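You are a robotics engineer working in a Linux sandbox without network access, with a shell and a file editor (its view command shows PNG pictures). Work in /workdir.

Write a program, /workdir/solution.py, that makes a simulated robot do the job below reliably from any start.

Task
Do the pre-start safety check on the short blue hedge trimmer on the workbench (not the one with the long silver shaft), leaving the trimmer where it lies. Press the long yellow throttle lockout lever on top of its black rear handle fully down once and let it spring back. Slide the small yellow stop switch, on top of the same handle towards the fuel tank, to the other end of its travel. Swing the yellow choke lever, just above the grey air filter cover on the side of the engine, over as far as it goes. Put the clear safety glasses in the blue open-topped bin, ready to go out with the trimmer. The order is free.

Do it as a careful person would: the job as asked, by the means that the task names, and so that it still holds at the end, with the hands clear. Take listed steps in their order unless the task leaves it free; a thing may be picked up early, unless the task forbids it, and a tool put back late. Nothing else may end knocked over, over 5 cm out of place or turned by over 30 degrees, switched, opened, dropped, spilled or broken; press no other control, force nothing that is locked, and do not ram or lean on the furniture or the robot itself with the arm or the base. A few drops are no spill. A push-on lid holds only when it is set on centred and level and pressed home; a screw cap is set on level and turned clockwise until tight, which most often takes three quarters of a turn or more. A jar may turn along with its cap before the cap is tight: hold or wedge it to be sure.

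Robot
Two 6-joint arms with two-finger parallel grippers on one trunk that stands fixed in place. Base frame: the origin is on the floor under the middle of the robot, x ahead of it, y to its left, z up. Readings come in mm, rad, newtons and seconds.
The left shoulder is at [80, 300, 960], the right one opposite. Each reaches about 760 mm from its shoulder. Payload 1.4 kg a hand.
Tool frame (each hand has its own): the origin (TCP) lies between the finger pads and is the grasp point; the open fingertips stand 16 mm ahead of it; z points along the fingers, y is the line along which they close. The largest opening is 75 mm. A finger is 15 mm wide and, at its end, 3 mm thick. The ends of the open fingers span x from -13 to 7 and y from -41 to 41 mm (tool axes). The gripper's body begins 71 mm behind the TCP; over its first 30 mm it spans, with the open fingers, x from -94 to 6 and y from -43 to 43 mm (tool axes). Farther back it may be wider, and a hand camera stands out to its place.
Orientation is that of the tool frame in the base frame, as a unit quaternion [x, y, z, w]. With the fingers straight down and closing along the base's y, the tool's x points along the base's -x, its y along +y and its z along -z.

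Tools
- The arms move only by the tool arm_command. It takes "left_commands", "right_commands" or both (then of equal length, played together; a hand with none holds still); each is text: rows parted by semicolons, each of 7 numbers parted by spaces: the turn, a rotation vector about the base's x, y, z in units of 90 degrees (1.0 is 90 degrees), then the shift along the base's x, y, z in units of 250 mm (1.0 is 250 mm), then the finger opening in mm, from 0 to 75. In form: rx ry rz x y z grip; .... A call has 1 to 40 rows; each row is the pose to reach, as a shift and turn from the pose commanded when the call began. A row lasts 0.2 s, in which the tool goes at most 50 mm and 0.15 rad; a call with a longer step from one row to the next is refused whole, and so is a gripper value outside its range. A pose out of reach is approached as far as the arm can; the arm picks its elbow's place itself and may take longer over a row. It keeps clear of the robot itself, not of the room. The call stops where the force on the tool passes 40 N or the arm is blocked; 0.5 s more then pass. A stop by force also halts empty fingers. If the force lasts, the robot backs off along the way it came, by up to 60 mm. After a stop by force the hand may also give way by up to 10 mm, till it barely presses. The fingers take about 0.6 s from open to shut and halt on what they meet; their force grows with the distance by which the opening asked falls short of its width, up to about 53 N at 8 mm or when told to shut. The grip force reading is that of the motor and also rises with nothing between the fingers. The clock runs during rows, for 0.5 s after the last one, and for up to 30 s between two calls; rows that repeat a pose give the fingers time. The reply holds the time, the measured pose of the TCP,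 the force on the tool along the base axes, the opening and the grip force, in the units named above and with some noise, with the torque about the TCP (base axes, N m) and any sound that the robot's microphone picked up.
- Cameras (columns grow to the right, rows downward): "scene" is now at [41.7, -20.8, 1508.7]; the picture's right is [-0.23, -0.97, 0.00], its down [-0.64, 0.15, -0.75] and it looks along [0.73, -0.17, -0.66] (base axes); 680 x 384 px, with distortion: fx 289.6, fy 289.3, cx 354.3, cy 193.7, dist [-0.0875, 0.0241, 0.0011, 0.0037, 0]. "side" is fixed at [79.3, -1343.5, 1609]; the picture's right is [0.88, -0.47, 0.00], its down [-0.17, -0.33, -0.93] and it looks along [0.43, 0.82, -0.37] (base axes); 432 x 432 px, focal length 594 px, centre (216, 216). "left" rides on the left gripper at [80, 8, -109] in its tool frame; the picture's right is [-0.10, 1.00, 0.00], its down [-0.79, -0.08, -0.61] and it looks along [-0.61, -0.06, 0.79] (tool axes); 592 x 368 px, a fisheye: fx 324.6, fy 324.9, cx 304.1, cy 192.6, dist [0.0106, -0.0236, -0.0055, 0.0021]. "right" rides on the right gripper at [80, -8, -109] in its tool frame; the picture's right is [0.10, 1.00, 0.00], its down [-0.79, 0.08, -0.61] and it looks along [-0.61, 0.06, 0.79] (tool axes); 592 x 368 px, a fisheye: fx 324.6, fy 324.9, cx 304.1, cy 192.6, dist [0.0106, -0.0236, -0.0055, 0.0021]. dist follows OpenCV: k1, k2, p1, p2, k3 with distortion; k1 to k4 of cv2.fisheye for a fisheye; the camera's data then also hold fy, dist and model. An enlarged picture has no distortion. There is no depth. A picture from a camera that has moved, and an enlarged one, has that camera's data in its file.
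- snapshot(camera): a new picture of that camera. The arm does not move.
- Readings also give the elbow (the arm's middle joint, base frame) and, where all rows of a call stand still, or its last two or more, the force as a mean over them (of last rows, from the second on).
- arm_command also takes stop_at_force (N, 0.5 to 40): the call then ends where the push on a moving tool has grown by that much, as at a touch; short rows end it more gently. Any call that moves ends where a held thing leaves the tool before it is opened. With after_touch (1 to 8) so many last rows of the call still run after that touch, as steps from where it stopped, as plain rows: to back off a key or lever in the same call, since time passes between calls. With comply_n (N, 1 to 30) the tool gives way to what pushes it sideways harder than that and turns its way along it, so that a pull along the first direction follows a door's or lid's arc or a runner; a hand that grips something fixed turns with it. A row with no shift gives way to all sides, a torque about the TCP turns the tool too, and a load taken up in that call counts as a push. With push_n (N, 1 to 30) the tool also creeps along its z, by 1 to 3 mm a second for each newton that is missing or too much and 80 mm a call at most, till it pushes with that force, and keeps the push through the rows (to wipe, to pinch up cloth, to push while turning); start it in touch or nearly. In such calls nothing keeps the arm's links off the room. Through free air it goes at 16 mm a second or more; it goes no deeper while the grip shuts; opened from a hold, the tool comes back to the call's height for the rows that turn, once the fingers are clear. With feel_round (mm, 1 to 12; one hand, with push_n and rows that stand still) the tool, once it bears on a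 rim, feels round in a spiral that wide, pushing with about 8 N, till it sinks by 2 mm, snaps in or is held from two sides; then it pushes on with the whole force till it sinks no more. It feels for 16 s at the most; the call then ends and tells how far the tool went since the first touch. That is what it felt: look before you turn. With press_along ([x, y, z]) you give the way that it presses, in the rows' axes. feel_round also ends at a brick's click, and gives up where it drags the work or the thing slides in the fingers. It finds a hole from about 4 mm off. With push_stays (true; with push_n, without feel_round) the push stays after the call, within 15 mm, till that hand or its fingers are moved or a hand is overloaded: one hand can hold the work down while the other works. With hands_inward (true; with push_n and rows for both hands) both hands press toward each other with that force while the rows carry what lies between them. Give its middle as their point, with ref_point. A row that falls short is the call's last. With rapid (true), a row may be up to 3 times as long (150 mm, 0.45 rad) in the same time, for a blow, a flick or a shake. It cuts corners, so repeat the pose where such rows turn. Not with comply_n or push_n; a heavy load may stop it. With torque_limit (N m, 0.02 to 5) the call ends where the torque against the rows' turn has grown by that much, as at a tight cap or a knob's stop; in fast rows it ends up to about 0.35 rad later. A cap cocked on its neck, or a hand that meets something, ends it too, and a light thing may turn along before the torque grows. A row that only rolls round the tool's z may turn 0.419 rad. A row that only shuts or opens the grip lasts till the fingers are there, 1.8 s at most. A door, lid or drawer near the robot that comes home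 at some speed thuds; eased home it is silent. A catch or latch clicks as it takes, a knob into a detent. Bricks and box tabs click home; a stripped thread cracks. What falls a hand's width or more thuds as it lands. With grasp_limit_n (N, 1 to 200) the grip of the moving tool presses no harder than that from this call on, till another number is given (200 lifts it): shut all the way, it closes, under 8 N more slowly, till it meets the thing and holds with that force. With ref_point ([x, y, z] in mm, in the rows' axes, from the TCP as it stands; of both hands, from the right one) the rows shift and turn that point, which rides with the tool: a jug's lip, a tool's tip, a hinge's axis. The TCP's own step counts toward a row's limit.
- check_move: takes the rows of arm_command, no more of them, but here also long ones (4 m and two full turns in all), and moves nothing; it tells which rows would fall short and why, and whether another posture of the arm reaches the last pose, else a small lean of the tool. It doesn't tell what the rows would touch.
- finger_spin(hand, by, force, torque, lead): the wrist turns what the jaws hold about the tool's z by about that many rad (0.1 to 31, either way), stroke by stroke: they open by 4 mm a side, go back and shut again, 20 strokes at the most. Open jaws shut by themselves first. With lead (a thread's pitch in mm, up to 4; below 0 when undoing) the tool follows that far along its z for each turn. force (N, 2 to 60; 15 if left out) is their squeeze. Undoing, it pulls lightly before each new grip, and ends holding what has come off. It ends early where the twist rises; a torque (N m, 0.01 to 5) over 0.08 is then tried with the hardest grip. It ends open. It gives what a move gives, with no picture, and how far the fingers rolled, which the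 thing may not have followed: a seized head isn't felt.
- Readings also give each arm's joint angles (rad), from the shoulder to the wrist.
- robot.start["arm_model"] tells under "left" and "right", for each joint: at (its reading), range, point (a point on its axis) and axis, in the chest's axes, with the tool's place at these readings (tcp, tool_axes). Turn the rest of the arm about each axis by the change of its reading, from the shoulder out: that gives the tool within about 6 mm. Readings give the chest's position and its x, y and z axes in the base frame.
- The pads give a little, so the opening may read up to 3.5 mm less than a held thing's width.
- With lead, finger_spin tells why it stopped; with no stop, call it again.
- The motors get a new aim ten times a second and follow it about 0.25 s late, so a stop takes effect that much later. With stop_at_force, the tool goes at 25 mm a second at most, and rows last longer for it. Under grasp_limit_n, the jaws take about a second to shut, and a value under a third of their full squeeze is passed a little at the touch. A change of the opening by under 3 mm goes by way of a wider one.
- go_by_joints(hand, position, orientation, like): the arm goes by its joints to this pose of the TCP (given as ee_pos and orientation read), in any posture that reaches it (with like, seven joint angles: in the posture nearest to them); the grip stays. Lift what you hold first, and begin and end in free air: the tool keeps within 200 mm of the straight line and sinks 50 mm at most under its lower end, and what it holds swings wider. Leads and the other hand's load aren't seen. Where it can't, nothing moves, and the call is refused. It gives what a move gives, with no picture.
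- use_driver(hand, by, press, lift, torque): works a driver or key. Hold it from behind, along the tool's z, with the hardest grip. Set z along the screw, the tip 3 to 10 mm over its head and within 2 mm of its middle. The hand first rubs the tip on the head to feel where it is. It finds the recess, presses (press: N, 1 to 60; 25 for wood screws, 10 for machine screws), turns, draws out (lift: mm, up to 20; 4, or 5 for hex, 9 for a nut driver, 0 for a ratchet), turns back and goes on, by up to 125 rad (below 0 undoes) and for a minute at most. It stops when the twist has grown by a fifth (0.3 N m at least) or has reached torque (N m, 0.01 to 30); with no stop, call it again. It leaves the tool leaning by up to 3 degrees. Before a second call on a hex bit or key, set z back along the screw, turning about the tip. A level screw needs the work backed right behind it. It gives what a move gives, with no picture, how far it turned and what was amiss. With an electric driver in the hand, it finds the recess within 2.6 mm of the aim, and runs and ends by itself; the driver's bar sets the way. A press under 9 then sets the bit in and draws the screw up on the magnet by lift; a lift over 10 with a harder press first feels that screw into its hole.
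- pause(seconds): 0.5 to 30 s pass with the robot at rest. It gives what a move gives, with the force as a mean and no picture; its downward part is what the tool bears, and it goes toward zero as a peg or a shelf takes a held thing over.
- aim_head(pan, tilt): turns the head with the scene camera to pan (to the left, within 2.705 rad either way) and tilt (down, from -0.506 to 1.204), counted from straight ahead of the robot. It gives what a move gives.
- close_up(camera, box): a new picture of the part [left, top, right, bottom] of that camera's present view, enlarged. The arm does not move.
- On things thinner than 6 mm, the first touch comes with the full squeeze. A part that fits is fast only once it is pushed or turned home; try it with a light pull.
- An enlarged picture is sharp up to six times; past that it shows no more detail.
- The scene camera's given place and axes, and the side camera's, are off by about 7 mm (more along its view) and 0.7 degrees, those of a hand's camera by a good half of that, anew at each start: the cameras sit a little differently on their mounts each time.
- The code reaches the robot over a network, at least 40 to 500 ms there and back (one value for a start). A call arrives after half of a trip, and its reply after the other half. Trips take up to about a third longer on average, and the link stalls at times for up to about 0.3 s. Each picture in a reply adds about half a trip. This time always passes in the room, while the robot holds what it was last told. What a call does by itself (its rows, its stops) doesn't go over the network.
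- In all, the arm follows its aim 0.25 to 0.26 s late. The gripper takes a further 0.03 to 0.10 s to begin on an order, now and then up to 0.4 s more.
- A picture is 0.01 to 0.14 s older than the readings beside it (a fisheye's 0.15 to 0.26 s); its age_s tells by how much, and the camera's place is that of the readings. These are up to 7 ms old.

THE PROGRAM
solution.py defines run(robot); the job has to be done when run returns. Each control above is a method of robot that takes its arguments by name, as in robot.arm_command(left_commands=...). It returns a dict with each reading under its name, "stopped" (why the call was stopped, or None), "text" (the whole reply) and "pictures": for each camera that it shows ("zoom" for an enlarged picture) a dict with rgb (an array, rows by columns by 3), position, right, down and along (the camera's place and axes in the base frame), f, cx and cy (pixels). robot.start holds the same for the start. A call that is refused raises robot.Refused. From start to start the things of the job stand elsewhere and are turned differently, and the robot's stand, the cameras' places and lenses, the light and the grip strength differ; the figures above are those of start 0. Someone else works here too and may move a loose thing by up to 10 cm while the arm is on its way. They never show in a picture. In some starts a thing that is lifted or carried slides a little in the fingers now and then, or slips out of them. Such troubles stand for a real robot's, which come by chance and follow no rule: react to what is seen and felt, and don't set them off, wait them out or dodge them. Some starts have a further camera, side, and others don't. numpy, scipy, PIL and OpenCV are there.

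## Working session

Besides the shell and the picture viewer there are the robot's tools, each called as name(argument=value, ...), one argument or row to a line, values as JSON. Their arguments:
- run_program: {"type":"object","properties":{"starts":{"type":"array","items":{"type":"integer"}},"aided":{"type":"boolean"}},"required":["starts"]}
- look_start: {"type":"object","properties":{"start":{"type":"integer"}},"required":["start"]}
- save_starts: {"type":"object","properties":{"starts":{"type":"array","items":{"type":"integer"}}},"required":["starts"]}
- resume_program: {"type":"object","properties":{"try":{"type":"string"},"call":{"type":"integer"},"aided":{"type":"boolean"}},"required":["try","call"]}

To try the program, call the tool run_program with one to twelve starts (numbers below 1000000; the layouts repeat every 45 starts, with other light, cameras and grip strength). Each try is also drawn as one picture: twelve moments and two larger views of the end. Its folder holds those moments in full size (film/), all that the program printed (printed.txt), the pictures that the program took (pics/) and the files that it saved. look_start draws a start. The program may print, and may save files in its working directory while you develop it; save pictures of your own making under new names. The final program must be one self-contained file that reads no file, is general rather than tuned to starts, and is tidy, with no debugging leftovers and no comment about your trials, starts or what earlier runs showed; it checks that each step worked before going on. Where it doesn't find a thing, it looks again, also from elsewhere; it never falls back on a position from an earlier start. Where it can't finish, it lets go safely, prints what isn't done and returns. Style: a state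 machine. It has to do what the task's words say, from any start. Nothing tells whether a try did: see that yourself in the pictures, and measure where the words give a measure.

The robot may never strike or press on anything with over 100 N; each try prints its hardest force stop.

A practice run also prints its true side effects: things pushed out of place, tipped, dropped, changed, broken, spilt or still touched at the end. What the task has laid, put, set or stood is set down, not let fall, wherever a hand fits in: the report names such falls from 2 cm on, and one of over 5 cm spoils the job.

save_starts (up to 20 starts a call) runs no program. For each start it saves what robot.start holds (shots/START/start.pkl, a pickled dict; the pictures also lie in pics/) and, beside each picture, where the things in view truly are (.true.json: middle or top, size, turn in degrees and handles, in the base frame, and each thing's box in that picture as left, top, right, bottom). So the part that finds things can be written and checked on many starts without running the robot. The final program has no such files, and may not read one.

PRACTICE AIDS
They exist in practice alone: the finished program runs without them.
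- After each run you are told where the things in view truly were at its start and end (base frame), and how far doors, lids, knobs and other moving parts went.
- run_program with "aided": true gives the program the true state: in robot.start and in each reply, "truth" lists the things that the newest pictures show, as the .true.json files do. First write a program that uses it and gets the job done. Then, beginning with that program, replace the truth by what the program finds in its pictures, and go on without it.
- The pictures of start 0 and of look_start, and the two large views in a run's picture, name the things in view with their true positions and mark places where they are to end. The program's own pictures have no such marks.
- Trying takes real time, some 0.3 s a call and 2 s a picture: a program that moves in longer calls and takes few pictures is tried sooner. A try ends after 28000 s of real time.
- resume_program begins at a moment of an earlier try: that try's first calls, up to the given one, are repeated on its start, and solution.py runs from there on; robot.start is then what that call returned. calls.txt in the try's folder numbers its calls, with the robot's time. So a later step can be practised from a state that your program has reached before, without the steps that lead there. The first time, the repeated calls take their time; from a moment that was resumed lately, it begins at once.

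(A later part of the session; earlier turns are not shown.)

```bash
cd /workdir/dev; cat src/20_trimmer.py src/25_things.py
```

```text
# ---------------------------------------------------------------- the trimmer
#
# Its frame: origin on the bench under the fuel cap, y towards the rear handle, x away from the
# air filter's side.

SCREWS = vec([-14.2, 211.3, 80.4, 3.8, 1], [-14.5, 191.4, 20.2, 3.8, 1], [-14.8, 91.0, 17.3, 2.6, 1],
             [-18.0, 31.8, 23.7, 4.6, 1], [-18.0, 3.3, 23.5, 4.6, 1], [-17.8, 48.0, 84.2, 2.6, 1],
             [-14.7, 103.4, 129.0, 2.4, 1], [-15.0, 86.0, 131.4, 3.6, 1], [-55.3, -163.8, 166.0, 3, -1],
             [-49.0, -172.6, 126.5, 3, -1], [-49.5, -173.1, 57.5, 3, -1], [-55.6, -53.6, 145.7, 3, -1])
HANDLE_TOP = vec([62, 145], [85, 141.5], [100, 138], [118, 134], [150, 125.5], [170, 117])
LEVER_PIVOT, LEVER_TRAVEL = vec(0, 105, 126), 9.0
SWITCH_TRAVEL = 11 * unit(vec(0, -0.99, 0.15))
CHOKE_PIVOT, CHOKE_TRAVEL = vec(-58, -117, 145.3), 45.0
ENGINE = vec(-55, 55, -186, -30, 30, 181)
TRIMMER_BOXES = vec(ENGINE, [-45, 45, -135, -35, 0, 200], [-62, 15, -62, 8, 190, 212],
                    [-100, -55, -166, -84, 0, 140], [-112, -100, -135, -113, 90, 118],
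                    [-48, 48, -40, 48, 0, 130], [-24, 24, -24, 24, 0, 152], [-16, 16, 45, 70, 0, 145],
                    [-16, 16, 70, 170, 0, 120], [-16, 16, 170, 225, 0, 115],
                    [-125, 125, -262, -205, 0, 212], [-70, 70, -310, -170, 0, 160])


def prism(profile, half_width):
    return vec(*[[x, y, z] for y, z in profile for x in (-half_width, half_width)])


def column(plan, low, high):
    return vec(*[[x, y, z] for x, y in plan for z in (low, high)])


def handle_top(y):
    return np.interp(y, *HANDLE_TOP.T)


COVER = column([(side * x, y) for side in (-1, 1) for x, y in
                [(33.5, -30.2), (53.8, -50.4), (53.8, -173.8), (42.4, -184.5)]], 160.2, 178.8)
PARTS = {    # the corners of each part's core and the radius by which it is rounded
    "cap": (column([turn("z", a)[:2, 0] * 22.6 for a in range(0, 360, 10)], 131.5, 150.5), 0.8),
    "knob": (box_corners([-105.2, -124.0, 103.7], [3.3, 1.2, 11], -30), 2.5),
    "trigger": (prism([(114.1, 93.4), (112.1, 84.5), (108.9, 76.5), (87.2, 96.7)], 4.3), 1.5),
    "lever": (prism([(117.3, 133), (140.3, 133.4), (151.6, 131.4), (160.2, 128.4), (163, 125.5),
                     (164.7, 116.2)], 3.5), 2.0),
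    "switch": (box_corners([0, 79.9, 145], [4.4, 3.0, 2.2], -8.6), 1.3),
    "choke": (box_corners([-64.7, -130.5, 145.3], [8.2, 13.4, 3.5]), 1.3),
}


def part_pose(name, state):
    """Where a part sits in the trimmer after this share of its travel."""
    home = Pose(np.eye(3), np.zeros(3))
    if name == "lever":
        return home.turned(turn("x", -LEVER_TRAVEL * state), LEVER_PIVOT)
    if name == "choke":
        return home.turned(turn("z", -CHOKE_TRAVEL * state), CHOKE_PIVOT)
    return home.shifted(SWITCH_TRAVEL * state)


def part_cues(view, pose, name, state, reach):
    corners, radius = PARTS[name]
    points, normals = outline(view, pose, part_pose(name, state)(corners))
    heights = points[:, 2]
    clear = {"trigger": heights < 92, "choke": heights > 145, "knob": heights > 0,
             "cap": ~behind_boxes(pose.local(view.eye), points - [0, 3, 0], ENGINE[None])
             }.get(name, heights + radius > handle_top(points[:, 1]) + 2)
    return line_cues(view, pose, points[clear], normals[clear], view.yellow_edges, reach, radius)


def cover_cues(view, pose, reach):
    """The two ends and the near lower edge of the engine's blue cover."""
    points, normals = outline(view, pose, COVER, 3)
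    ends = (points[:, 2] > 161) & (points[:, 2] < 177)
    lower = grid_of([-53.8], np.arange(-170, -52, 6), [160.2])
    points = np.vstack([points[ends], lower])
    normals = np.vstack([normals[ends], across(view, pose, lower, vec(0, 1, 0))])
    return line_cues(view, pose, points, normals, view.blue_edges, reach, 1.5)


def trimmer_cues(states):
    """The cues of the fixed parts and of the controls whose states are given."""
    def find(view, pose, reach):
        parts = {"cap": 0, "knob": 0, "trigger": 0, **states}
        return np.vstack([disc_cues(view, pose, SCREWS, reach), cover_cues(view, pose, reach)]
                         + [part_cues(view, pose, name, state, reach) for name, state in parts.items()])
    return find


def trimmer_marks(view, softness):
    yellow = vec([-22, 0, 141], [-18, 12, 141], [-18, -10, 141], [-108, -120, 111], [-108, -124, 104],
                 [-108, -128, 97], [-73, -123, 147], [-73, -136, 147], [-5, 140, 132], [-5, 153, 129],
                 [-5, 76, 146], [-5, 104, 88])
    black = vec([-14, 72, 120], [-14, 95, 116], [-14, 125, 120], [-14, 150, 104], [-14, 175, 97],
                [-14, 203, 62], [-14, 191, 38], [-14, 150, 20], [-14, 110, 20], [-14, 60, 24], [-14, 58, 90])
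    blue = grid_of([-55], np.linspace(-140, -55, 6), [164, 175])
    return [(blur(yellowness(view.rgb), softness), yellow), (blur(darkness(view.rgb), softness), black),
            (blur(blueness(view.rgb), softness), blue)]


# ---------------------------------------------------------------- the glasses
#
# Their frame: origin on the bench under the middle of the folded glasses, x along them, y towards
# the temples.

def curve(count, *knots):
    """Points along a smooth curve through the knots, each followed by its tangent."""
    spline, along = CubicSpline(np.linspace(0, 1, len(knots)), knots), np.linspace(0.02, 0.98, count)
    return np.c_[spline(along), unit(spline(along, 1))]


def mirrored(*knots):
    return np.vstack([vec(*knots[:0:-1]) * [-1, 1, 1], knots])


BROW = curve(27, *mirrored([0, -18.9, 41.8], [26.6, -16.1, 41.9], [49, -5.4, 42], [68, 11.9, 42.1]))
NOSE = curve(7, *mirrored([0, -16.4, 26.1], [5.4, -16.2, 23.1], [10, -15.9, 13.3], [12.1, -15.5, 7]))
TEMPLES = np.vstack([curve(8, [-66, 28.7, 34.1], [-22, 30.6, 33.4]), curve(7, [62, 21.9, 33.9], [22, 23.2, 33.1])])
TEMPLE_ENDS = np.vstack([curve(12, [-19, 30.7, 33], [2, 30.8, 29.5], [24, 31.3, 20], [41, 32.2, 6.1]),
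                         curve(12, [19, 23.2, 33], [-2, 24.5, 29.5], [-24, 25.7, 20.3], [-41, 25.8, 6.8])])
WHITE_PARTS = np.vstack([BROW, NOSE, TEMPLES])
GLASSES_LINES = np.vstack([WHITE_PARTS, TEMPLE_ENDS])[:, :3]
LENS_FOOT = np.c_[BROW[::2, :2], np.interp(np.abs(BROW[::2, 0]), [0, 15, 35, 55, 68], [20, 2, 0, 6, 20])]
BEHIND_LENS = np.vstack([TEMPLES[::2, :3], TEMPLE_ENDS[1::2, :3], box_corners([0, 16, 31], [71, 5, 10])])
GLASSES = np.vstack([BROW[::2, :3], LENS_FOOT, BEHIND_LENS])
GLASSES_MIDDLE = vec(0, 3, 25)


def ridges(view, scale):
    """How much each pixel looks like a thin white line and like a thin black one."""
    disc = cv2.getStructuringElement(cv2.MORPH_ELLIPSE, (2 * int(5 * scale + 1) + 1,) * 2)
    white = cv2.morphologyEx(np.log(view.rgb.min(-1) + 10), cv2.MORPH_TOPHAT, disc)
    black = cv2.morphologyEx(np.log(view.rgb.max(-1) + 10), cv2.MORPH_BLACKHAT, disc)
    return 8 * blur(white, scale), 3 * blur(black, 1.3 * scale)


def glasses_marks(images, softness):
    white, black = (blur(cv2.dilate(ramp(image, 1, 3.5), np.ones((int(2 * softness) | 1,) * 2)), softness / 2)
                    for image in images)
    white, black = (image - blur(image, 5 * softness) for image in (white, black))
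    return [(white, BROW[1::3, :3]), (white, TEMPLES[::2, :3]), (black, TEMPLE_ENDS[1::2, :3])]


def glasses_cues(images):
    def find(view, pose, reach):
        return np.vstack([line_cues(view, pose, parts[:, :3], across(view, pose, parts[:, :3], parts[:, 3:]),
                                    functools.partial(sample, image), reach, weight=1)
                          for image, parts in zip(images, (WHITE_PARTS, TEMPLE_ENDS))])
    return find


# ---------------------------------------------------------------- the bin
#
# Its frame: origin on the bench under its middle, y away from its low end.

def bin_edges(x, front, back, top, low, corner):
    """Points along the bin's outer edges: place, tangent and the radius of the rounding there."""
    a, b, c = x - corner, front + corner, back - corner
    edges = [([-a, back, z], [a, back, z], 0) for z in (0, top)] + [([-a, front, z], [a, front, z], 0) for z in (0, low)]
    for side in (-1, 1):
        edges += [([side * x, b, z], [side * x, c, z], 0) for z in (0, top)]
        edges += [([side * a, y, 0], [side * a, y, top], corner) for y in (b, c)]
    return vec(*[[*point, *unit(np.subtract(end, start)), radius] for start, end, radius in edges
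                 for point in np.linspace(start, end, 12)[1:-1]])


BIN_EDGES = bin_edges(73.6, -117, 117, 123.8, 64.5, 6)
BIN_FLOOR = 3.0
BIN_WALLS = vec([-74, -70, -117, 117, 0, 124], [70, 74, -117, 117, 0, 124], [-74, 74, 113, 117, 0, 124],
                [-74, 74, -117, -113, 0, 65], [-74, -63, -117, -113, 0, 124], [63, 74, -117, -113, 0, 124],
                [-74, 74, 106, 117, 98, 118])
BIN_BOXES = np.vstack([BIN_WALLS, [-74, 74, -117, 117, 0, BIN_FLOOR]])
BIN_BLOCK = vec([-75, 75, -118, 118, 0, 125])
BIN_LABEL = vec([-53, 53, -119, -117, 29, 54])
BIN_MIDDLE = vec(0, 0, 62)


def bin_marks(view, pose, blue, spacing):
    """Where the bin should look blue from here, and where, round it and on its label, it should not."""
    eye = pose.local(view.eye)
    points = grid_of(span(190, spacing), span(190, spacing), [0]) @ view.facing(pose(BIN_MIDDLE))
    points = pose.local(pose(BIN_MIDDLE) + points[norm(points) < 190])
    beyond = eye + 4 * (points - eye)
    inside = behind_boxes(eye, beyond, BIN_BOXES) & ~(behind_boxes(eye, beyond, BIN_LABEL) & (eye[1] < BIN_LABEL[0, 2]))
    return [(blue, points[inside]), (1 - blue, points[~inside])]


def bin_outline(view, pose):
    """The points of the bin's edges that show against the room, and their outward directions there."""
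    eye, (points, tangents, radii) = pose.local(view.eye), np.split(BIN_EDGES, [3, 6], 1)
    aside = unit(np.cross(tangents, points - eye))
    left, right = (behind_boxes(eye, eye + 4 * (points + side * aside * (radii + 6) - eye), BIN_BOXES)
                   for side in (-1, 1))
    outward = aside * np.where(left, 1, -1)[:, None]
    return (points + outward * radii)[left != right], outward[left != right]


def bin_cues(view, pose, reach):
    points, outward = bin_outline(view, pose)
    normals = unit(view.project(pose(points + outward)) - view.project(pose(points)))
    return line_cues(view, pose, points, normals, view.blue_edges, reach, weight=1)
```

```bash
cd /workdir/dev; cat src/30_arm.py src/35_find.py
```

```text
# ---------------------------------------------------------------- arms
#
# A posture is six joint angles in degrees: swing, shoulder, elbow, wrist pitch, wrist yaw, roll.

LIMITS = vec([-145, 145], [-60, 115], [22, 172], [-85, 85], [-85, 85], [-115, 115])
SHOULDER, UPPER_ARM, FOREARM, WRIST_LINK = vec(20, 0, 0), vec(0, 0, 264), vec(-60, 0, 245), vec(0, 0, 74)
WRIST = vec(-44, 0, -166.3)    # where the last two joints meet, in the tool frame
TIP = vec(6, 0, 16)            # the lower corner of the shut fingertips, in the tool frame
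HAND_CAMERA = vec(80, 0, -109)
PLAY = vec(0.13, 0.4, 0.32, 0.32, 0.24, 0.2)    # how far each joint trails its aim through friction
FOLDED, TUCKED, RAISED = (-17, 83, 79, 0, 0), (-38, 142, 0, 0, 0), (-17, 83, -5, 0, 0)


def at_tip(axes, tip):
    return Pose(axes, tip - axes @ TIP)


def hand_spheres(gap):
    """The hand as spheres [x, y, z, radius] in the tool frame."""
    finger = [(13, [1], 3), (0, [3, -9], 3), (-15, [1, -12, -24], 5),
              (-35, [-4, -25, -45], 10), (-58, [-8, -35, -60, -80], 15)]
    spheres = [[x, side * (gap / 2 + half), z, half]
               for z, xs, half in finger for x in xs for side in (-1, 1)]
    spheres += [[x, y, -86, 20] for x in (-78, -44, -10) for y in (-32, 0, 32)]
    spheres += [[-44, 0, z, 36] for z in (-120, -145, -166)]
    spheres += [[80, 0, -112, 26], [45, 0, -118, 14], [15, 0, -118, 14]]
    return np.array(spheres, float)


def between(a, b, share):
    return Pose(rotation(rotvec_of(b.R @ a.R.T) * share) @ a.R, a.p + (b.p - a.p) * share)


def rows_needed(a, b, step):
    return max(norm(b.p - a.p) / step, norm(rotvec_of(b.R @ a.R.T)) / min(0.115, step / 150))


class Arm:
    """One arm with its gripper and camera; poses are given as the readings give them."""

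    def __init__(self, robot, side):
        self.robot, self.side = robot, side
        outward = 1 if side == "left" else -1
        self.base = robot.start["chest position"] + vec(60, 300 * outward, 0)
        self.rests = [(70 * outward, *FOLDED), (-30 * outward, *TUCKED), (105 * outward, *FOLDED)]
        self.camera_shift = None
        self.lead = np.zeros(6)
        self.read(robot.start)
        self.grip = float(np.clip(self.gap, 0, 75))
        self.aim, self.trail = self.pose, []    # the pose as commanded, and earlier ones to go back by

    def forward(self, q):
        """The tool's pose in this posture, and the places of the elbow and the two wrist joints."""
        q = np.moveaxis(q, -1, 0)
        plane = turn("z", q[0])
        pitches = plane @ turn("y", np.cumsum(q[1:4], 0))
        links = [axes @ link for axes, link in zip(pitches, (UPPER_ARM, FOREARM, WRIST_LINK))]
        joints = self.base + plane @ SHOULDER + np.cumsum(links, 0)
        axes = pitches[-1] @ turn("x", q[4]) @ turn("z", q[5])
        return Pose(axes, joints[-1] - axes @ WRIST), joints

    def posture_at(self, pose):
        """The posture that puts the tool there, whatever the joints' limits; NaN if too far."""
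        wrist = pose(WRIST) - self.base
        back = turn("z", -bearing(wrist))
        axes = back @ pose.R
        pitch = (bearing(axes[..., ::-2, 2]) + 60) % 360 - 60
        yaw, roll = -np.degrees(np.arcsin(np.clip(axes[..., 1, 2], -1, 1))), bearing(axes[..., 1, 1::-1])
        end = apply(back, wrist) - SHOULDER - turn("y", pitch) @ WRIST_LINK
        a, b, c = norm(UPPER_ARM), norm(FOREARM), norm(end)
        cosine = (c * c - a * a - b * b) / (2 * a * b)
        bend = np.arccos(np.where(np.abs(cosine) < 1, cosine, np.nan))
        shoulder = bearing(end[..., ::-2]) - np.degrees(np.arctan2(b * np.sin(bend), a + b * np.cos(bend)))
        elbow = np.degrees(bend) - bearing(FOREARM[::-2])
        return np.stack([bearing(wrist), shoulder, elbow, pitch - shoulder - elbow, yaw, roll], -1)

    def ease(self, pose):
        """How many degrees the tightest joint has to spare there; below zero if out of reach."""
        q = self.posture_at(pose)
        return np.nan_to_num(np.minimum(q - LIMITS[:, 0], LIMITS[:, 1] - q).min(-1), nan=-90)

    def raised(self, pose, height):
        """The pose after the shoulder alone has lifted the fingertips by about `height` mm."""
        angle = np.degrees(height / norm((pose(TIP) - self.base)[..., :2]))
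        return self.forward(self.posture_at(pose) - angle[..., None] * np.eye(6)[1])[0]

    def pointing_at(self, point):
        """The pose that brings the fingertips nearest to the point by the wrist alone."""
        q, wrist = self.posture_at(self.pose), np.eye(6)[3:5]
        slope = np.stack([self.forward(q + e)[0](TIP) - self.pose(TIP) for e in wrist], 1)
        return self.forward(q + np.linalg.lstsq(slope, point - self.pose(TIP), rcond=None)[0] @ wrist)[0]

    def spheres(self, pose, gap):
        """The hand and forearm as centres in the base frame and radii."""
        hand = hand_spheres(gap)
        elbow, end, wrist = self.forward(self.posture_at(pose))[1]
        forearm = np.stack([*np.linspace(wrist, end, 3), *np.linspace(end, elbow, 6)[1:]], -2)
        return np.concatenate([pose(hand[:, :3]), forearm], -2), np.r_[hand[:, 3], np.full(8, 38)]

    def read(self, reply):
        own = {key[len(self.side) + 1:]: value for key, value in reply.items()
               if key.startswith(self.side + "_")}
        self.pose = Pose(Rotation.from_quat(own["orientation"]).as_matrix(), own["ee_pos"])
        self.force = np.array(own["wrist_force"], float)  #DEV
        self.gap = own["finger_gap"]

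    def lead_on(self, poses):
        """The poses with each joint led a little in the way that it turns, to make up for friction."""
        aims, first, q = [], self.lead, self.posture_at(self.pose)
        for pose in poses:
            q, before = self.posture_at(pose), q
            if np.isfinite(q - before).all():
                play = PLAY + vec(0, 0.6, 0, 0, 0, 0) * max(0, np.sin(np.radians(q[1])))
                self.lead = np.clip(self.lead + 3 * (q - before), -play, play)
                pose = self.forward(q + self.lead - first)[0]
            aims.append(pose)
        return aims

    def play(self, poses, grip=None, **options):
        """Runs the poses as rows."""
        self.grip = self.grip if grip is None else grip
        origin, poses = self.pose, self.lead_on(poses)
        for first in range(0, len(poses), 40):
            part = poses[first:first + 40]
            rows = [np.r_[rotvec_of(pose.R @ origin.R.T) / (np.pi / 2), (pose.p - origin.p) / 250,
                          self.grip] for pose in part]
            text = "; ".join(" ".join(f"{value:.5f}" for value in row) for row in rows)
            reply = self.robot.arm_command(**{self.side + "_commands": text}, **options)
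            self.read(reply)
            self.reply = reply  #DEV
            if "out of reach" in reply["text"] or reply["stopped"]: print("  !!", reply["stopped"], [l for l in reply["text"].split("\n") if "out of reach" in l])  #DEV
            if reply["stopped"]:
                self.aim = self.pose
                raise Trouble(f"the {self.side} arm was stopped: {reply['stopped']}")
            self.aim = Pose(part[-1].R @ origin.R.T @ self.aim.R, self.aim.p + part[-1].p - origin.p)
            origin = part[-1]

    def move(self, *goals, step=35, hold=0, **options):
        """Straight through the goals, at most `step` mm a row."""
        poses = [self.pose]
        for goal in goals:
            start = poses[-1]
            count = max(1, int(np.ceil(rows_needed(start, goal, step))))
            poses += [between(start, goal, (i + 1) / count) for i in range(count)]
        self.play(poses[1:] + poses[-1:] * hold, **options)

    def set_fingers(self, grip, force=200):
        self.move(self.pose, grip=grip, hold=3, grasp_limit_n=force)

    def mark(self):
        """Notes this pose as a step on the way out of a tight place."""
        if not self.trail:
            self.aim = self.pose
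        self.trail.append(self.aim)

    def retrace(self):
        """Goes back through the noted poses, which also takes off any push that has built up."""
        if self.trail:
            way, self.trail, self.pose = self.trail[::-1], [], self.aim
            self.move(*way, step=12)

    def path(self, *postures):
        """The tool's poses on the way through the postures, evenly by the joints."""
        poses, q = [], self.posture_at(self.pose)
        for goal in np.array(postures, float):
            coarse = [self.forward(q + (goal - q) * share)[0] for share in np.linspace(0, 1, 9)]
            count = int(np.ceil(8 * max(rows_needed(a, b, 38) for a, b in zip(coarse, coarse[1:])) + 1e-6))
            poses += [self.forward(q + (goal - q) * (i + 1) / count)[0] for i in range(count)]
            q = goal
        return poses

    def look(self):
        """A picture from the hand's camera, with the part that the hand covers marked blind."""
        reply = self.robot.snapshot(camera=self.side)
        LAST["truth"] = reply.get("truth", [])  #DEV
        view = View(reply["pictures"][self.side])
        view.eye = view.eye + self.pose.R @ self.camera_shift
        mask_hand(view, self.pose, self.gap)
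        return view


def mask_hand(view, tool, gap):
    finger = vec([7, 0, 16], [-5, 0, 16], [7, 3, 16], [7, 11, -15], [7, 0, -50], [7, 30, -50],
                 [-75, 0, -50], [-75, 30, -50])
    parts = [(finger + [0, gap / 2, 0]) * [1, side, 1] for side in (-1, 1)]
    parts.append(box_corners([-44, 0, -80], [50, 24 + gap / 2, 10]))
    for corners in parts:
        hull = cv2.convexHull(view.project(tool(corners)).round().astype(np.int32))
        cv2.fillConvexPoly(view.blind, hull, 1)
        cv2.polylines(view.blind, [hull], True, 1, 8)


def camera_shift(view, tool, gap):
    """How far the hand's camera sits off its given place, judged by the two open fingertips."""
    shade, rows, sides = np.log(view.rgb[..., 1] + 10), [], []
    size = int(9 * view.pixels_per_mm(tool.p))
    for side in (-1, 1):
        underside = (vec([6, 0, 16], [6, 2, 16], [7, 10, -20], [7, 0, -20]) + [0, gap / 2, 0]) * [1, side, 1]
        corners = view.project(tool(underside))
        apex = corners[:2].mean(0)
        pattern = np.full((2 * size + 1, 2 * size + 1), 255, np.uint8)
        cv2.fillConvexPoly(pattern, (16 * (corners - apex + size)).astype(np.int32), 0, cv2.LINE_AA, 4)
        around = span(2.2 * size, 1)
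        patch = cv2.getRectSubPix(shade, (len(around), len(around)), apex.tolist())
        scores = cv2.matchTemplate(patch, pattern.astype(np.float32), cv2.TM_CCOEFF_NORMED)
        peak = peak_of(scores)
        if peak is None or scores.max() < 0.6:
            return None
        ray = view.rays(apex + peak - (len(scores) - 1) / 2)[0] @ tool.R
        rows.append(np.eye(3) - np.outer(ray, ray))
        sides.append(rows[-1] @ (underside[:2].mean(0) - tool.local(view.eye)))
    return np.linalg.lstsq(np.vstack(rows), np.concatenate(sides), rcond=None)[0]


class Head:
    def __init__(self, robot):
        self.robot = robot
        self.view = View(robot.start["pictures"]["scene"])

    def face(self, point):
        """Turns to the point and returns the whole view."""
        direction = unit(point - self.view.eye)
        self.robot.aim_head(pan=float(np.radians(bearing(direction))), tilt=min(1.2, float(np.arcsin(-direction[2]))))
        self.view = View(self.robot.snapshot(camera="scene")["pictures"]["scene"])
        return self.view

    def zoom(self, point, width):
        """An enlarged picture, about `width` mm wide, round the point."""
        size = self.view.size
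        if not self.view.shows(self.view.project(point), size[1] / 4):
            self.face(point)
        half = size * min(0.49, width * self.view.pixels_per_mm(point) / size[0] / 2)
        middle = np.clip(self.view.project(point), half, size - half)
        box = np.r_[middle - half, middle + half].astype(int).tolist()
        reply = self.robot.close_up(camera="scene", box=box)
        LAST["truth"] = reply.get("truth", [])  #DEV
        return View(reply["pictures"]["zoom"])


# ---------------------------------------------------------------- finding and following things
#
# `search` finds a thing anew in a picture and has the head check it closely; `track` follows it in
# a picture from a hand. Both tell whether they recognised it.

def grounded(view, pose, points):
    """The pose moved along the line of sight till the lowest of its points is on the bench."""
    ray = pose(points.mean(0)) - view.eye
    return pose.shifted(ray * (BENCH_Z - pose(points)[:, 2].min()) / ray[2])


def share_seen(view, pose, points, agreeing):
    return len(agreeing) / max(30, view.shows(view.project(pose(points))).sum())


class Trimmer:
    name, boxes = "trimmer", TRIMMER_BOXES

    def __init__(self):
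        self.pose = None
        self.states = {"lever": 0.0, "switch": 0.0, "choke": 0.0}

    @staticmethod
    def guess(view):
        places = grid_of(span(1000, 12), span(1000, 12), [BENCH_Z])
        places = places[(norm(places[:, :2]) < 1000) & (places[:, 0] > 200) & view.shows(view.project(places))]
        return search_bench(view, trimmer_marks(view, 2), Pose(np.eye(3), np.zeros(3)), places, span(60, 10), 12)[0]

    def search(self, view, head):
        before, self.pose = self.pose, self.guess(view)
        close = head.zoom(self.pose([0, 0, 100]), 600)
        found = self.track(close, vec(0, 0, 100), 16)
        self.pose = grounded(close, self.pose, np.zeros((1, 3))) if found else before
        return found

    def track(self, view, target, reach=0, moving=None):
        cues = trimmer_cues({name: state for name, state in self.states.items() if name != moving})
        pivot = self.pose(target)
        fits = [refine(view, self.pose, cues, reaches, pivot, slack)
                for reaches, slack in (((3, 2, 2), (2, 0.7)), ((7, 4, 2, 2), (4, 1.5)))]
        if reach:
            marks = trimmer_marks(view, 3 * view.pixels_per_mm(pivot))
            for depth in span(reach, 15):
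                shifts = grid_of(span(reach, 4), span(reach, 4), [depth]) @ view.axes
                guess = best_match(view, marks, self.pose, shifts)[0]
                fits.append(refine(view, guess, cues, (8, 5, 3, 2), pivot, (15, 4 if reach > 20 else 1.5)))
        pose, agreeing = max(fits, key=lambda fit: fit[1][:, 6].sum())
        found = agreeing[:, 6].sum() > max(20, 0.55 * cues(view, pose, 4)[:, 6].sum())
        log(self, view, pose, f"{agreeing[:, 6].sum():.0f}/{cues(view, pose, 4)[:, 6].sum():.0f}", found, target=target, reach=reach, moving=moving)  #DEV
        if found:
            self.pose = pose
        return found

    def state_of(self, view, name):
        """The share of its travel at which the control fits the picture best."""
        def agreement(state):
            cues = part_cues(view, self.pose, name, state, 2.5)
            return np.exp(-(misfit(view, self.pose, cues) / 0.9) ** 2).sum()
        note(name, " ".join(f"{agreement(s):.0f}" for s in np.linspace(0, 1, 11)))  #DEV
        return max(np.linspace(0, 1, 31), key=agreement)


class Bin:
    name, boxes = "bin", BIN_BOXES

    def __init__(self):
        self.pose = None

    @staticmethod
    def guess(view):
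        """Tries the bin's shape on each large blue patch within reach."""
        blue = blueness(view.rgb)
        _, _, stats, middles = cv2.connectedComponentsWithStats((blue > 0.5).astype(np.uint8))
        fits, shifts = [(None, 0.75)], grid_of(span(60, 12), span(60, 12), [0])
        for area, middle in zip(stats[1:, cv2.CC_STAT_AREA], middles[1:]):
            place = view.on_level(middle, BENCH_Z + BIN_MIDDLE[2])[0]
            if area > 9000 * view.pixels_per_mm(place) ** 2 and norm(place[:2]) < 1200:
                poses = [Pose(turn("z", yaw), place - BIN_MIDDLE) for yaw in range(0, 360, 12)]
                fits += [best_match(view, bin_marks(view, pose, blue, 14), pose, shifts) for pose in poses]
        return max(fits, key=lambda fit: fit[1])[0]

    @staticmethod
    def fit(view, pose, reaches, slack):
        for _ in range(2):
            pose, agreeing = refine(view, pose, bin_cues, reaches, pose(BIN_MIDDLE), slack)
        return pose, share_seen(view, pose, bin_outline(view, pose)[0], agreeing)

    def search(self, view, head):
        guess = self.guess(view)
        if guess is None:
            return False
        close = head.zoom(guess(BIN_MIDDLE), 520)
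        pose, share = max((self.fit(close, guess.turned(turn("z", flip), guess.p), (25, 12, 6, 3), (15, 1.5))
                           for flip in (0, 180)), key=lambda fit: fit[1])
        log(self, close, pose, f"{share:.2f}", share > 0.55)  #DEV
        if share > 0.55:
            self.pose = grounded(close, pose, np.zeros((1, 3)))
        return share > 0.55

    def track(self, view, target, reach=0):
        pose, share = self.fit(view, self.pose, *(((30, 15, 7, 3), (15, 3)) if reach else ((10, 6, 3), (4, 1))))
        log(self, view, pose, f"{share:.2f}", share > 0.45, reach=reach)  #DEV
        if share > 0.45:
            self.pose = pose
        return share > 0.45


class Glasses:
    name, boxes = "glasses", vec([-73, 73, -21, 34, 0, 44])

    def __init__(self):
        self.pose = None

    @staticmethod
    def fit(view, guesses, shifts, yaws, slack):
        """Searches round each guess and fits the likeliest; returns the best pose and the share that agrees."""
        scale = np.median([view.pixels_per_mm(guess(GLASSES_MIDDLE)) for guess in guesses])
        images = ridges(view, scale)
        soft, sharp, fits = glasses_marks(images, 4 * scale), glasses_marks(images, 1.5 * scale), []
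        matches = [best_match(view, soft, guess, shifts, yaws) for guess in guesses]
        for pose, _ in sorted(matches, key=lambda match: -match[1])[:8]:
            nudges = grid_of(span(7, 1.4), span(7, 1.4), [0]) @ view.facing(pose.p)
            pose = best_match(view, sharp, pose, nudges, span(6, 2))[0]
            pose, agreeing = refine(view, pose, glasses_cues(images), (6, 4, 3, 2), pose(GLASSES_MIDDLE), slack)
            fits.append((pose, share_seen(view, pose, GLASSES_LINES, agreeing)))
        return max(fits, key=lambda fit: fit[1])

    def search(self, view, head):
        places = grid_of(span(1100, 90), span(1100, 90), [BENCH_Z])
        places = places[(norm(places[:, :2]) < 1100) & view.shows(view.project(places + GLASSES_MIDDLE), -30)]
        pose, share = self.fit(view, [Pose(np.eye(3), place) for place in places],
                               grid_of(span(45, 6), span(45, 6), [0]), range(0, 360, 8), (8, 2))
        log(self, view, pose, f"{share:.2f}", share > 0.5)  #DEV
        if share > 0.5:
            view = head.zoom(pose(GLASSES_MIDDLE), 300)
            pose, share = self.fit(view, [pose], grid_of(span(12, 3), span(12, 3), [0]), span(8, 4), (8, 2))
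            log(self, view, pose, f"{share:.2f}", share > 0.6)  #DEV
        if share > 0.6:
            self.pose = grounded(view, pose, GLASSES)
        return share > 0.6

    def track(self, view, target, reach=0):
        images = ridges(view, view.pixels_per_mm(self.pose(GLASSES_MIDDLE)))
        pose, agreeing = refine(view, self.pose, glasses_cues(images), (7, 4, 2.5, 2), self.pose(target), (4, 2))
        fits = [(pose, share_seen(view, pose, GLASSES_LINES, agreeing))]
        if reach:
            axes = view.facing(self.pose(GLASSES_MIDDLE))
            fits.append(self.fit(view, [self.pose.shifted(depth * axes[2]) for depth in span(reach, 10)],
                                 grid_of(span(reach, 3), span(reach, 3), [0]) @ axes, span(8, 4), (10, 4)))
        pose, share = max(fits, key=lambda fit: fit[1])
        log(self, view, pose, f"{share:.2f}", share > 0.5, target=target, reach=reach)  #DEV
        if share > 0.5:
            self.pose = pose
        return share > 0.5

    def track_held(self, view, tool):
        """Follows the glasses in the fingers, where they may have slid or swung."""
        if self.track(view, self.pose.local(tool.p)):
            return True
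        swung = [self.pose.turned(rotation(np.radians(angle) * tool.R[:, 1]), tool.p) for angle in span(70, 7)]
        pose, share = self.fit(view, swung, grid_of(span(18, 3), span(3, 3), span(18, 3)) @ tool.R.T, (0,), (8, 6))
        log(self, view, pose, f"held {share:.2f}", share > 0.5)  #DEV
        if share > 0.5:
            self.pose = pose
        return share > 0.5
```

```bash
cd /workdir/dev; cat src/38_plan.py src/39_controls.py
```

```text
# ---------------------------------------------------------------- planning the glasses' way
#
# A "room" is a list of (pose, boxes) to keep clear of. A "load" is the glasses' pose in the tool frame.

GROUND = vec([-2000, 2000, -2000, 2000, -500, 0])
BENCH = Pose(np.eye(3), BENCH_Z * UP), GROUND
PINCH_GAP, RELEASE_GAP = 24, 16
LIFTS = (0, 25, 55, 90, 130)    # the heights at which the way into the bin is checked


def clearance(room, centres, radii):
    gaps = [(box_distance(place.local(centres), boxes) - radii).min(-1) for place, boxes in room]
    return np.nan_to_num(np.min(gaps, 0), nan=-100)


def shortfall(value, needed, liked):
    """A cost that is mild below what is liked and steep below what is needed."""
    return 0.6 * np.maximum(liked - value, 0) + 20 * np.maximum(needed - value, 0)


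def pinches():
    """Ways to pinch the lens across its brow, as poses of the hand in the glasses' frame."""
    for x, flip, dip in itertools.product((0, -30, 30, -45, 45, -54, 54), (0, 180), range(30, 151, 15)):
        point, tangent = np.split(BROW[np.abs(BROW[:, 0] - x).argmin()], 2)
        hand = Pose(tool_axes(bearing(tangent) + flip, dip), [*point[:2], 34])
        spheres = np.vstack([hand_spheres(gap) - [0, 0, back, 0] for gap in (3, PINCH_GAP) for back in (0, 7, 20)])
        if (norm(hand.local(BEHIND_LENS)[:, None] - spheres[:, :3]) - spheres[:, 3]).min() > 3.5:
            yield hand


def hand_cost(arm, room, poses):
    """How tight it is for the arm to come down to these poses."""
    gaps = [clearance(room, *arm.spheres(arm.raised(poses, height), RELEASE_GAP)) for height in LIFTS]
    return shortfall(np.min(gaps, 0), 6, 14) + shortfall(arm.ease(poses), 5, 10)


def load_cost(hands, load):
    """How far the glasses would drop from hands at these poses in the bin's frame, and how tight they fit."""
    points = hands(load(GLASSES))
    low = points[..., 2].min(-1) - BIN_FLOOR
    fall = hands(load(GLASSES_MIDDLE))[..., 2] - GLASSES_MIDDLE[2] - BIN_FLOOR
    inside = (vec(70, 110) - np.abs(points[..., :2]).max(-2)).min(-1)
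    return np.maximum(fall, 0) + 0.5 * np.abs(low - 2) + shortfall(low, 0, 0) + shortfall(inside, 5, 12)


def placing_cost(arm, room, bin_pose, hands, load):
    poses = bin_pose @ hands
    walls = [clearance([(bin_pose, BIN_WALLS)], arm.raised(poses, height)(load(GLASSES)), 2) for height in LIFTS[1:]]
    return hand_cost(arm, room, poses) + np.nan_to_num(load_cost(hands, load)) + shortfall(np.min(walls, 0), 3, 8)


def hands_in_bin(arm, room, bin_pose, rng):
    """A random choice of the poses that the hand can take in or just over the bin, and their costs."""
    count = 50000
    axes = turn("z", bearing(bin_pose.p - arm.base) - bin_pose.yaw)
    for axis, low, high in (("y", 90, 195), ("x", -55, 55), ("z", -110, 110)):
        axes = axes @ turn(axis, rng.uniform(low, high, count))
    hands = at_tip(axes, rng.uniform([-62, -110, 12], [62, 105, 135], (count, 3)))
    hands = hands[arm.ease(bin_pose @ hands) > 4][:9000]
    hands = hands[clearance(room, *arm.spheres(bin_pose @ hands, RELEASE_GAP)) > 3][:2500]
    return hands, hand_cost(arm, room, bin_pose @ hands)


def improve_placing(arm, room, bin_pose, hand, load, rng, sizes=np.geomspace(1, 0.12, 12)):
    """Nudges the hand's pose in the bin towards the gentlest release; returns it and its cost."""
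    for size in sizes:
        noise = np.vstack([np.zeros(6), rng.normal(size=(120, 6)) * size])
        tries = at_tip(Rotation.from_rotvec(0.15 * noise[:, :3]).as_matrix() @ hand.R, hand(TIP) + 12 * noise[:, 3:])
        costs = placing_cost(arm, room, bin_pose, tries, load)
        hand = tries[costs.argmin()]
    return hand, costs.min()


def pinch_cost(arm, room, glasses, hand):
    """How tight it is to come to this pose in the glasses' frame and to lift them from there."""
    way = [glasses @ hand.backed(distance) for distance in (0, 25, 50, 75)]
    ease = min(arm.ease(pose) for pose in way)
    if ease < 0:
        return np.inf
    way += [arm.raised(way[0], height) for height in LIFTS[1:3]]
    gap = min(clearance(room, *arm.spheres(pose, PINCH_GAP)) for pose in way)
    return shortfall(gap, 6, 12) + shortfall(ease, 4, 10) + 0.08 * abs(hand.p[0])


def plan_transfer(arm, room, glasses, bin_pose, rng):
    """Chooses a pinch together with a release. Returns the hand's pose in the glasses' frame, the
    load that it gives, and the hand's pose in the bin's frame."""
    hands, tightness = hands_in_bin(arm, room, bin_pose, rng)
    options = []
    for pinch in pinches() if len(tightness) else ():
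        leans = {lean: pinch.turned(rotation(np.radians(lean) * unit(np.cross(UP, (glasses @ pinch).R[:, 1])) @ glasses.R), pinch.p)
                 for lean in (0, 10, -10, 20, -20, 30, -30)}
        cost, lean = min((pinch_cost(arm, room, glasses, hand) + 0.6 * abs(lean), lean) for lean, hand in leans.items())
        if cost < 50:
            costs = tightness + load_cost(hands, pinch.inverse())
            options.append((cost + costs.min(), cost, leans[lean], pinch.inverse(), hands[costs.argmin()]))
    plans = []
    for _, cost, hand, load, release in sorted(options, key=lambda option: option[0])[:6]:
        release, more = improve_placing(arm, room, bin_pose, release, load, rng)
        plans.append((cost + more, hand, load, release))
    if not plans:
        raise Trouble("there is no way to take the glasses to the bin")
    best = min(plans, key=lambda plan: plan[0])
    note("plan", len(tightness), len(options), [round(p[0]) for p in plans], describe(arm, room, glasses, bin_pose, *best[1:]))  #DEV
    return best[1:]


# ---------------------------------------------------------------- the ways to the controls
#
# A route lists poses of the hand in the trimmer's frame, each with the tolerance to which it is to
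# be met; the first one is in free air. `skew` turns the hand away from square for an easier reach.

LEVER_GAP, SWITCH_GAP, CHOKE_GAP = 62, 42, 75


def lever_route(skew):
    """The open fingers go over and under the handle, behind the trigger, to squeeze the lever down."""
    up = vec(0, 0.326, 0.946)
    axes = rotation(np.radians(skew) * up) @ tool_axes(0, 0, 71)
    end = Pose(axes, vec(3, 151, 133.3) - 21.5 * up).backed(16)
    return [(end.backed(70), None), (end.backed(30), vec(3, 2, 2)), (end, vec(2, 2, 2))]


def switch_route(skew):
    """One finger comes down behind the switch and one before the handle's end, to draw the two together."""
    axes = tool_axes(skew, 12, 15)
    over = at_tip(axes, vec(3, 72, 152))
    return [(over.shifted(turn("z", skew) @ [-63, 0, 8]), None), (over, vec(2, 2, 2)),
            (at_tip(axes, vec(3, 71.5, 139)), vec(2, 2, 1.5))]


def choke_route(skew, state=0.0):
    """The right finger alone slips in between the lever's end and the plug lead."""
    axes = tool_axes(skew + 3, 15)
    end = part_pose("choke", state)(vec(-66.5, -147.6, 145.5))
    steps = [(vec(-68, 3.6, 26), None), (vec(-30, 1.6, 8.5), vec(6, 3, 3)),
             (vec(-15.5, 0.3, 1), vec(3.5, 1, 1.5)), (vec(0, 0, 0), vec(2.5, 2, 2))]
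    return [(at_tip(axes, end + offset + axes[:, 1] * np.sign(axes[1, 1]) * CHOKE_GAP / 2), tolerance)
            for offset, tolerance in steps]


ROUTES = {"lever": (lever_route, (0, -8, 8, -16, 16)), "switch": (switch_route, (0, -8, 8, -16, 16)),
          "choke": (choke_route, (0, -6, 8, 16))}
```

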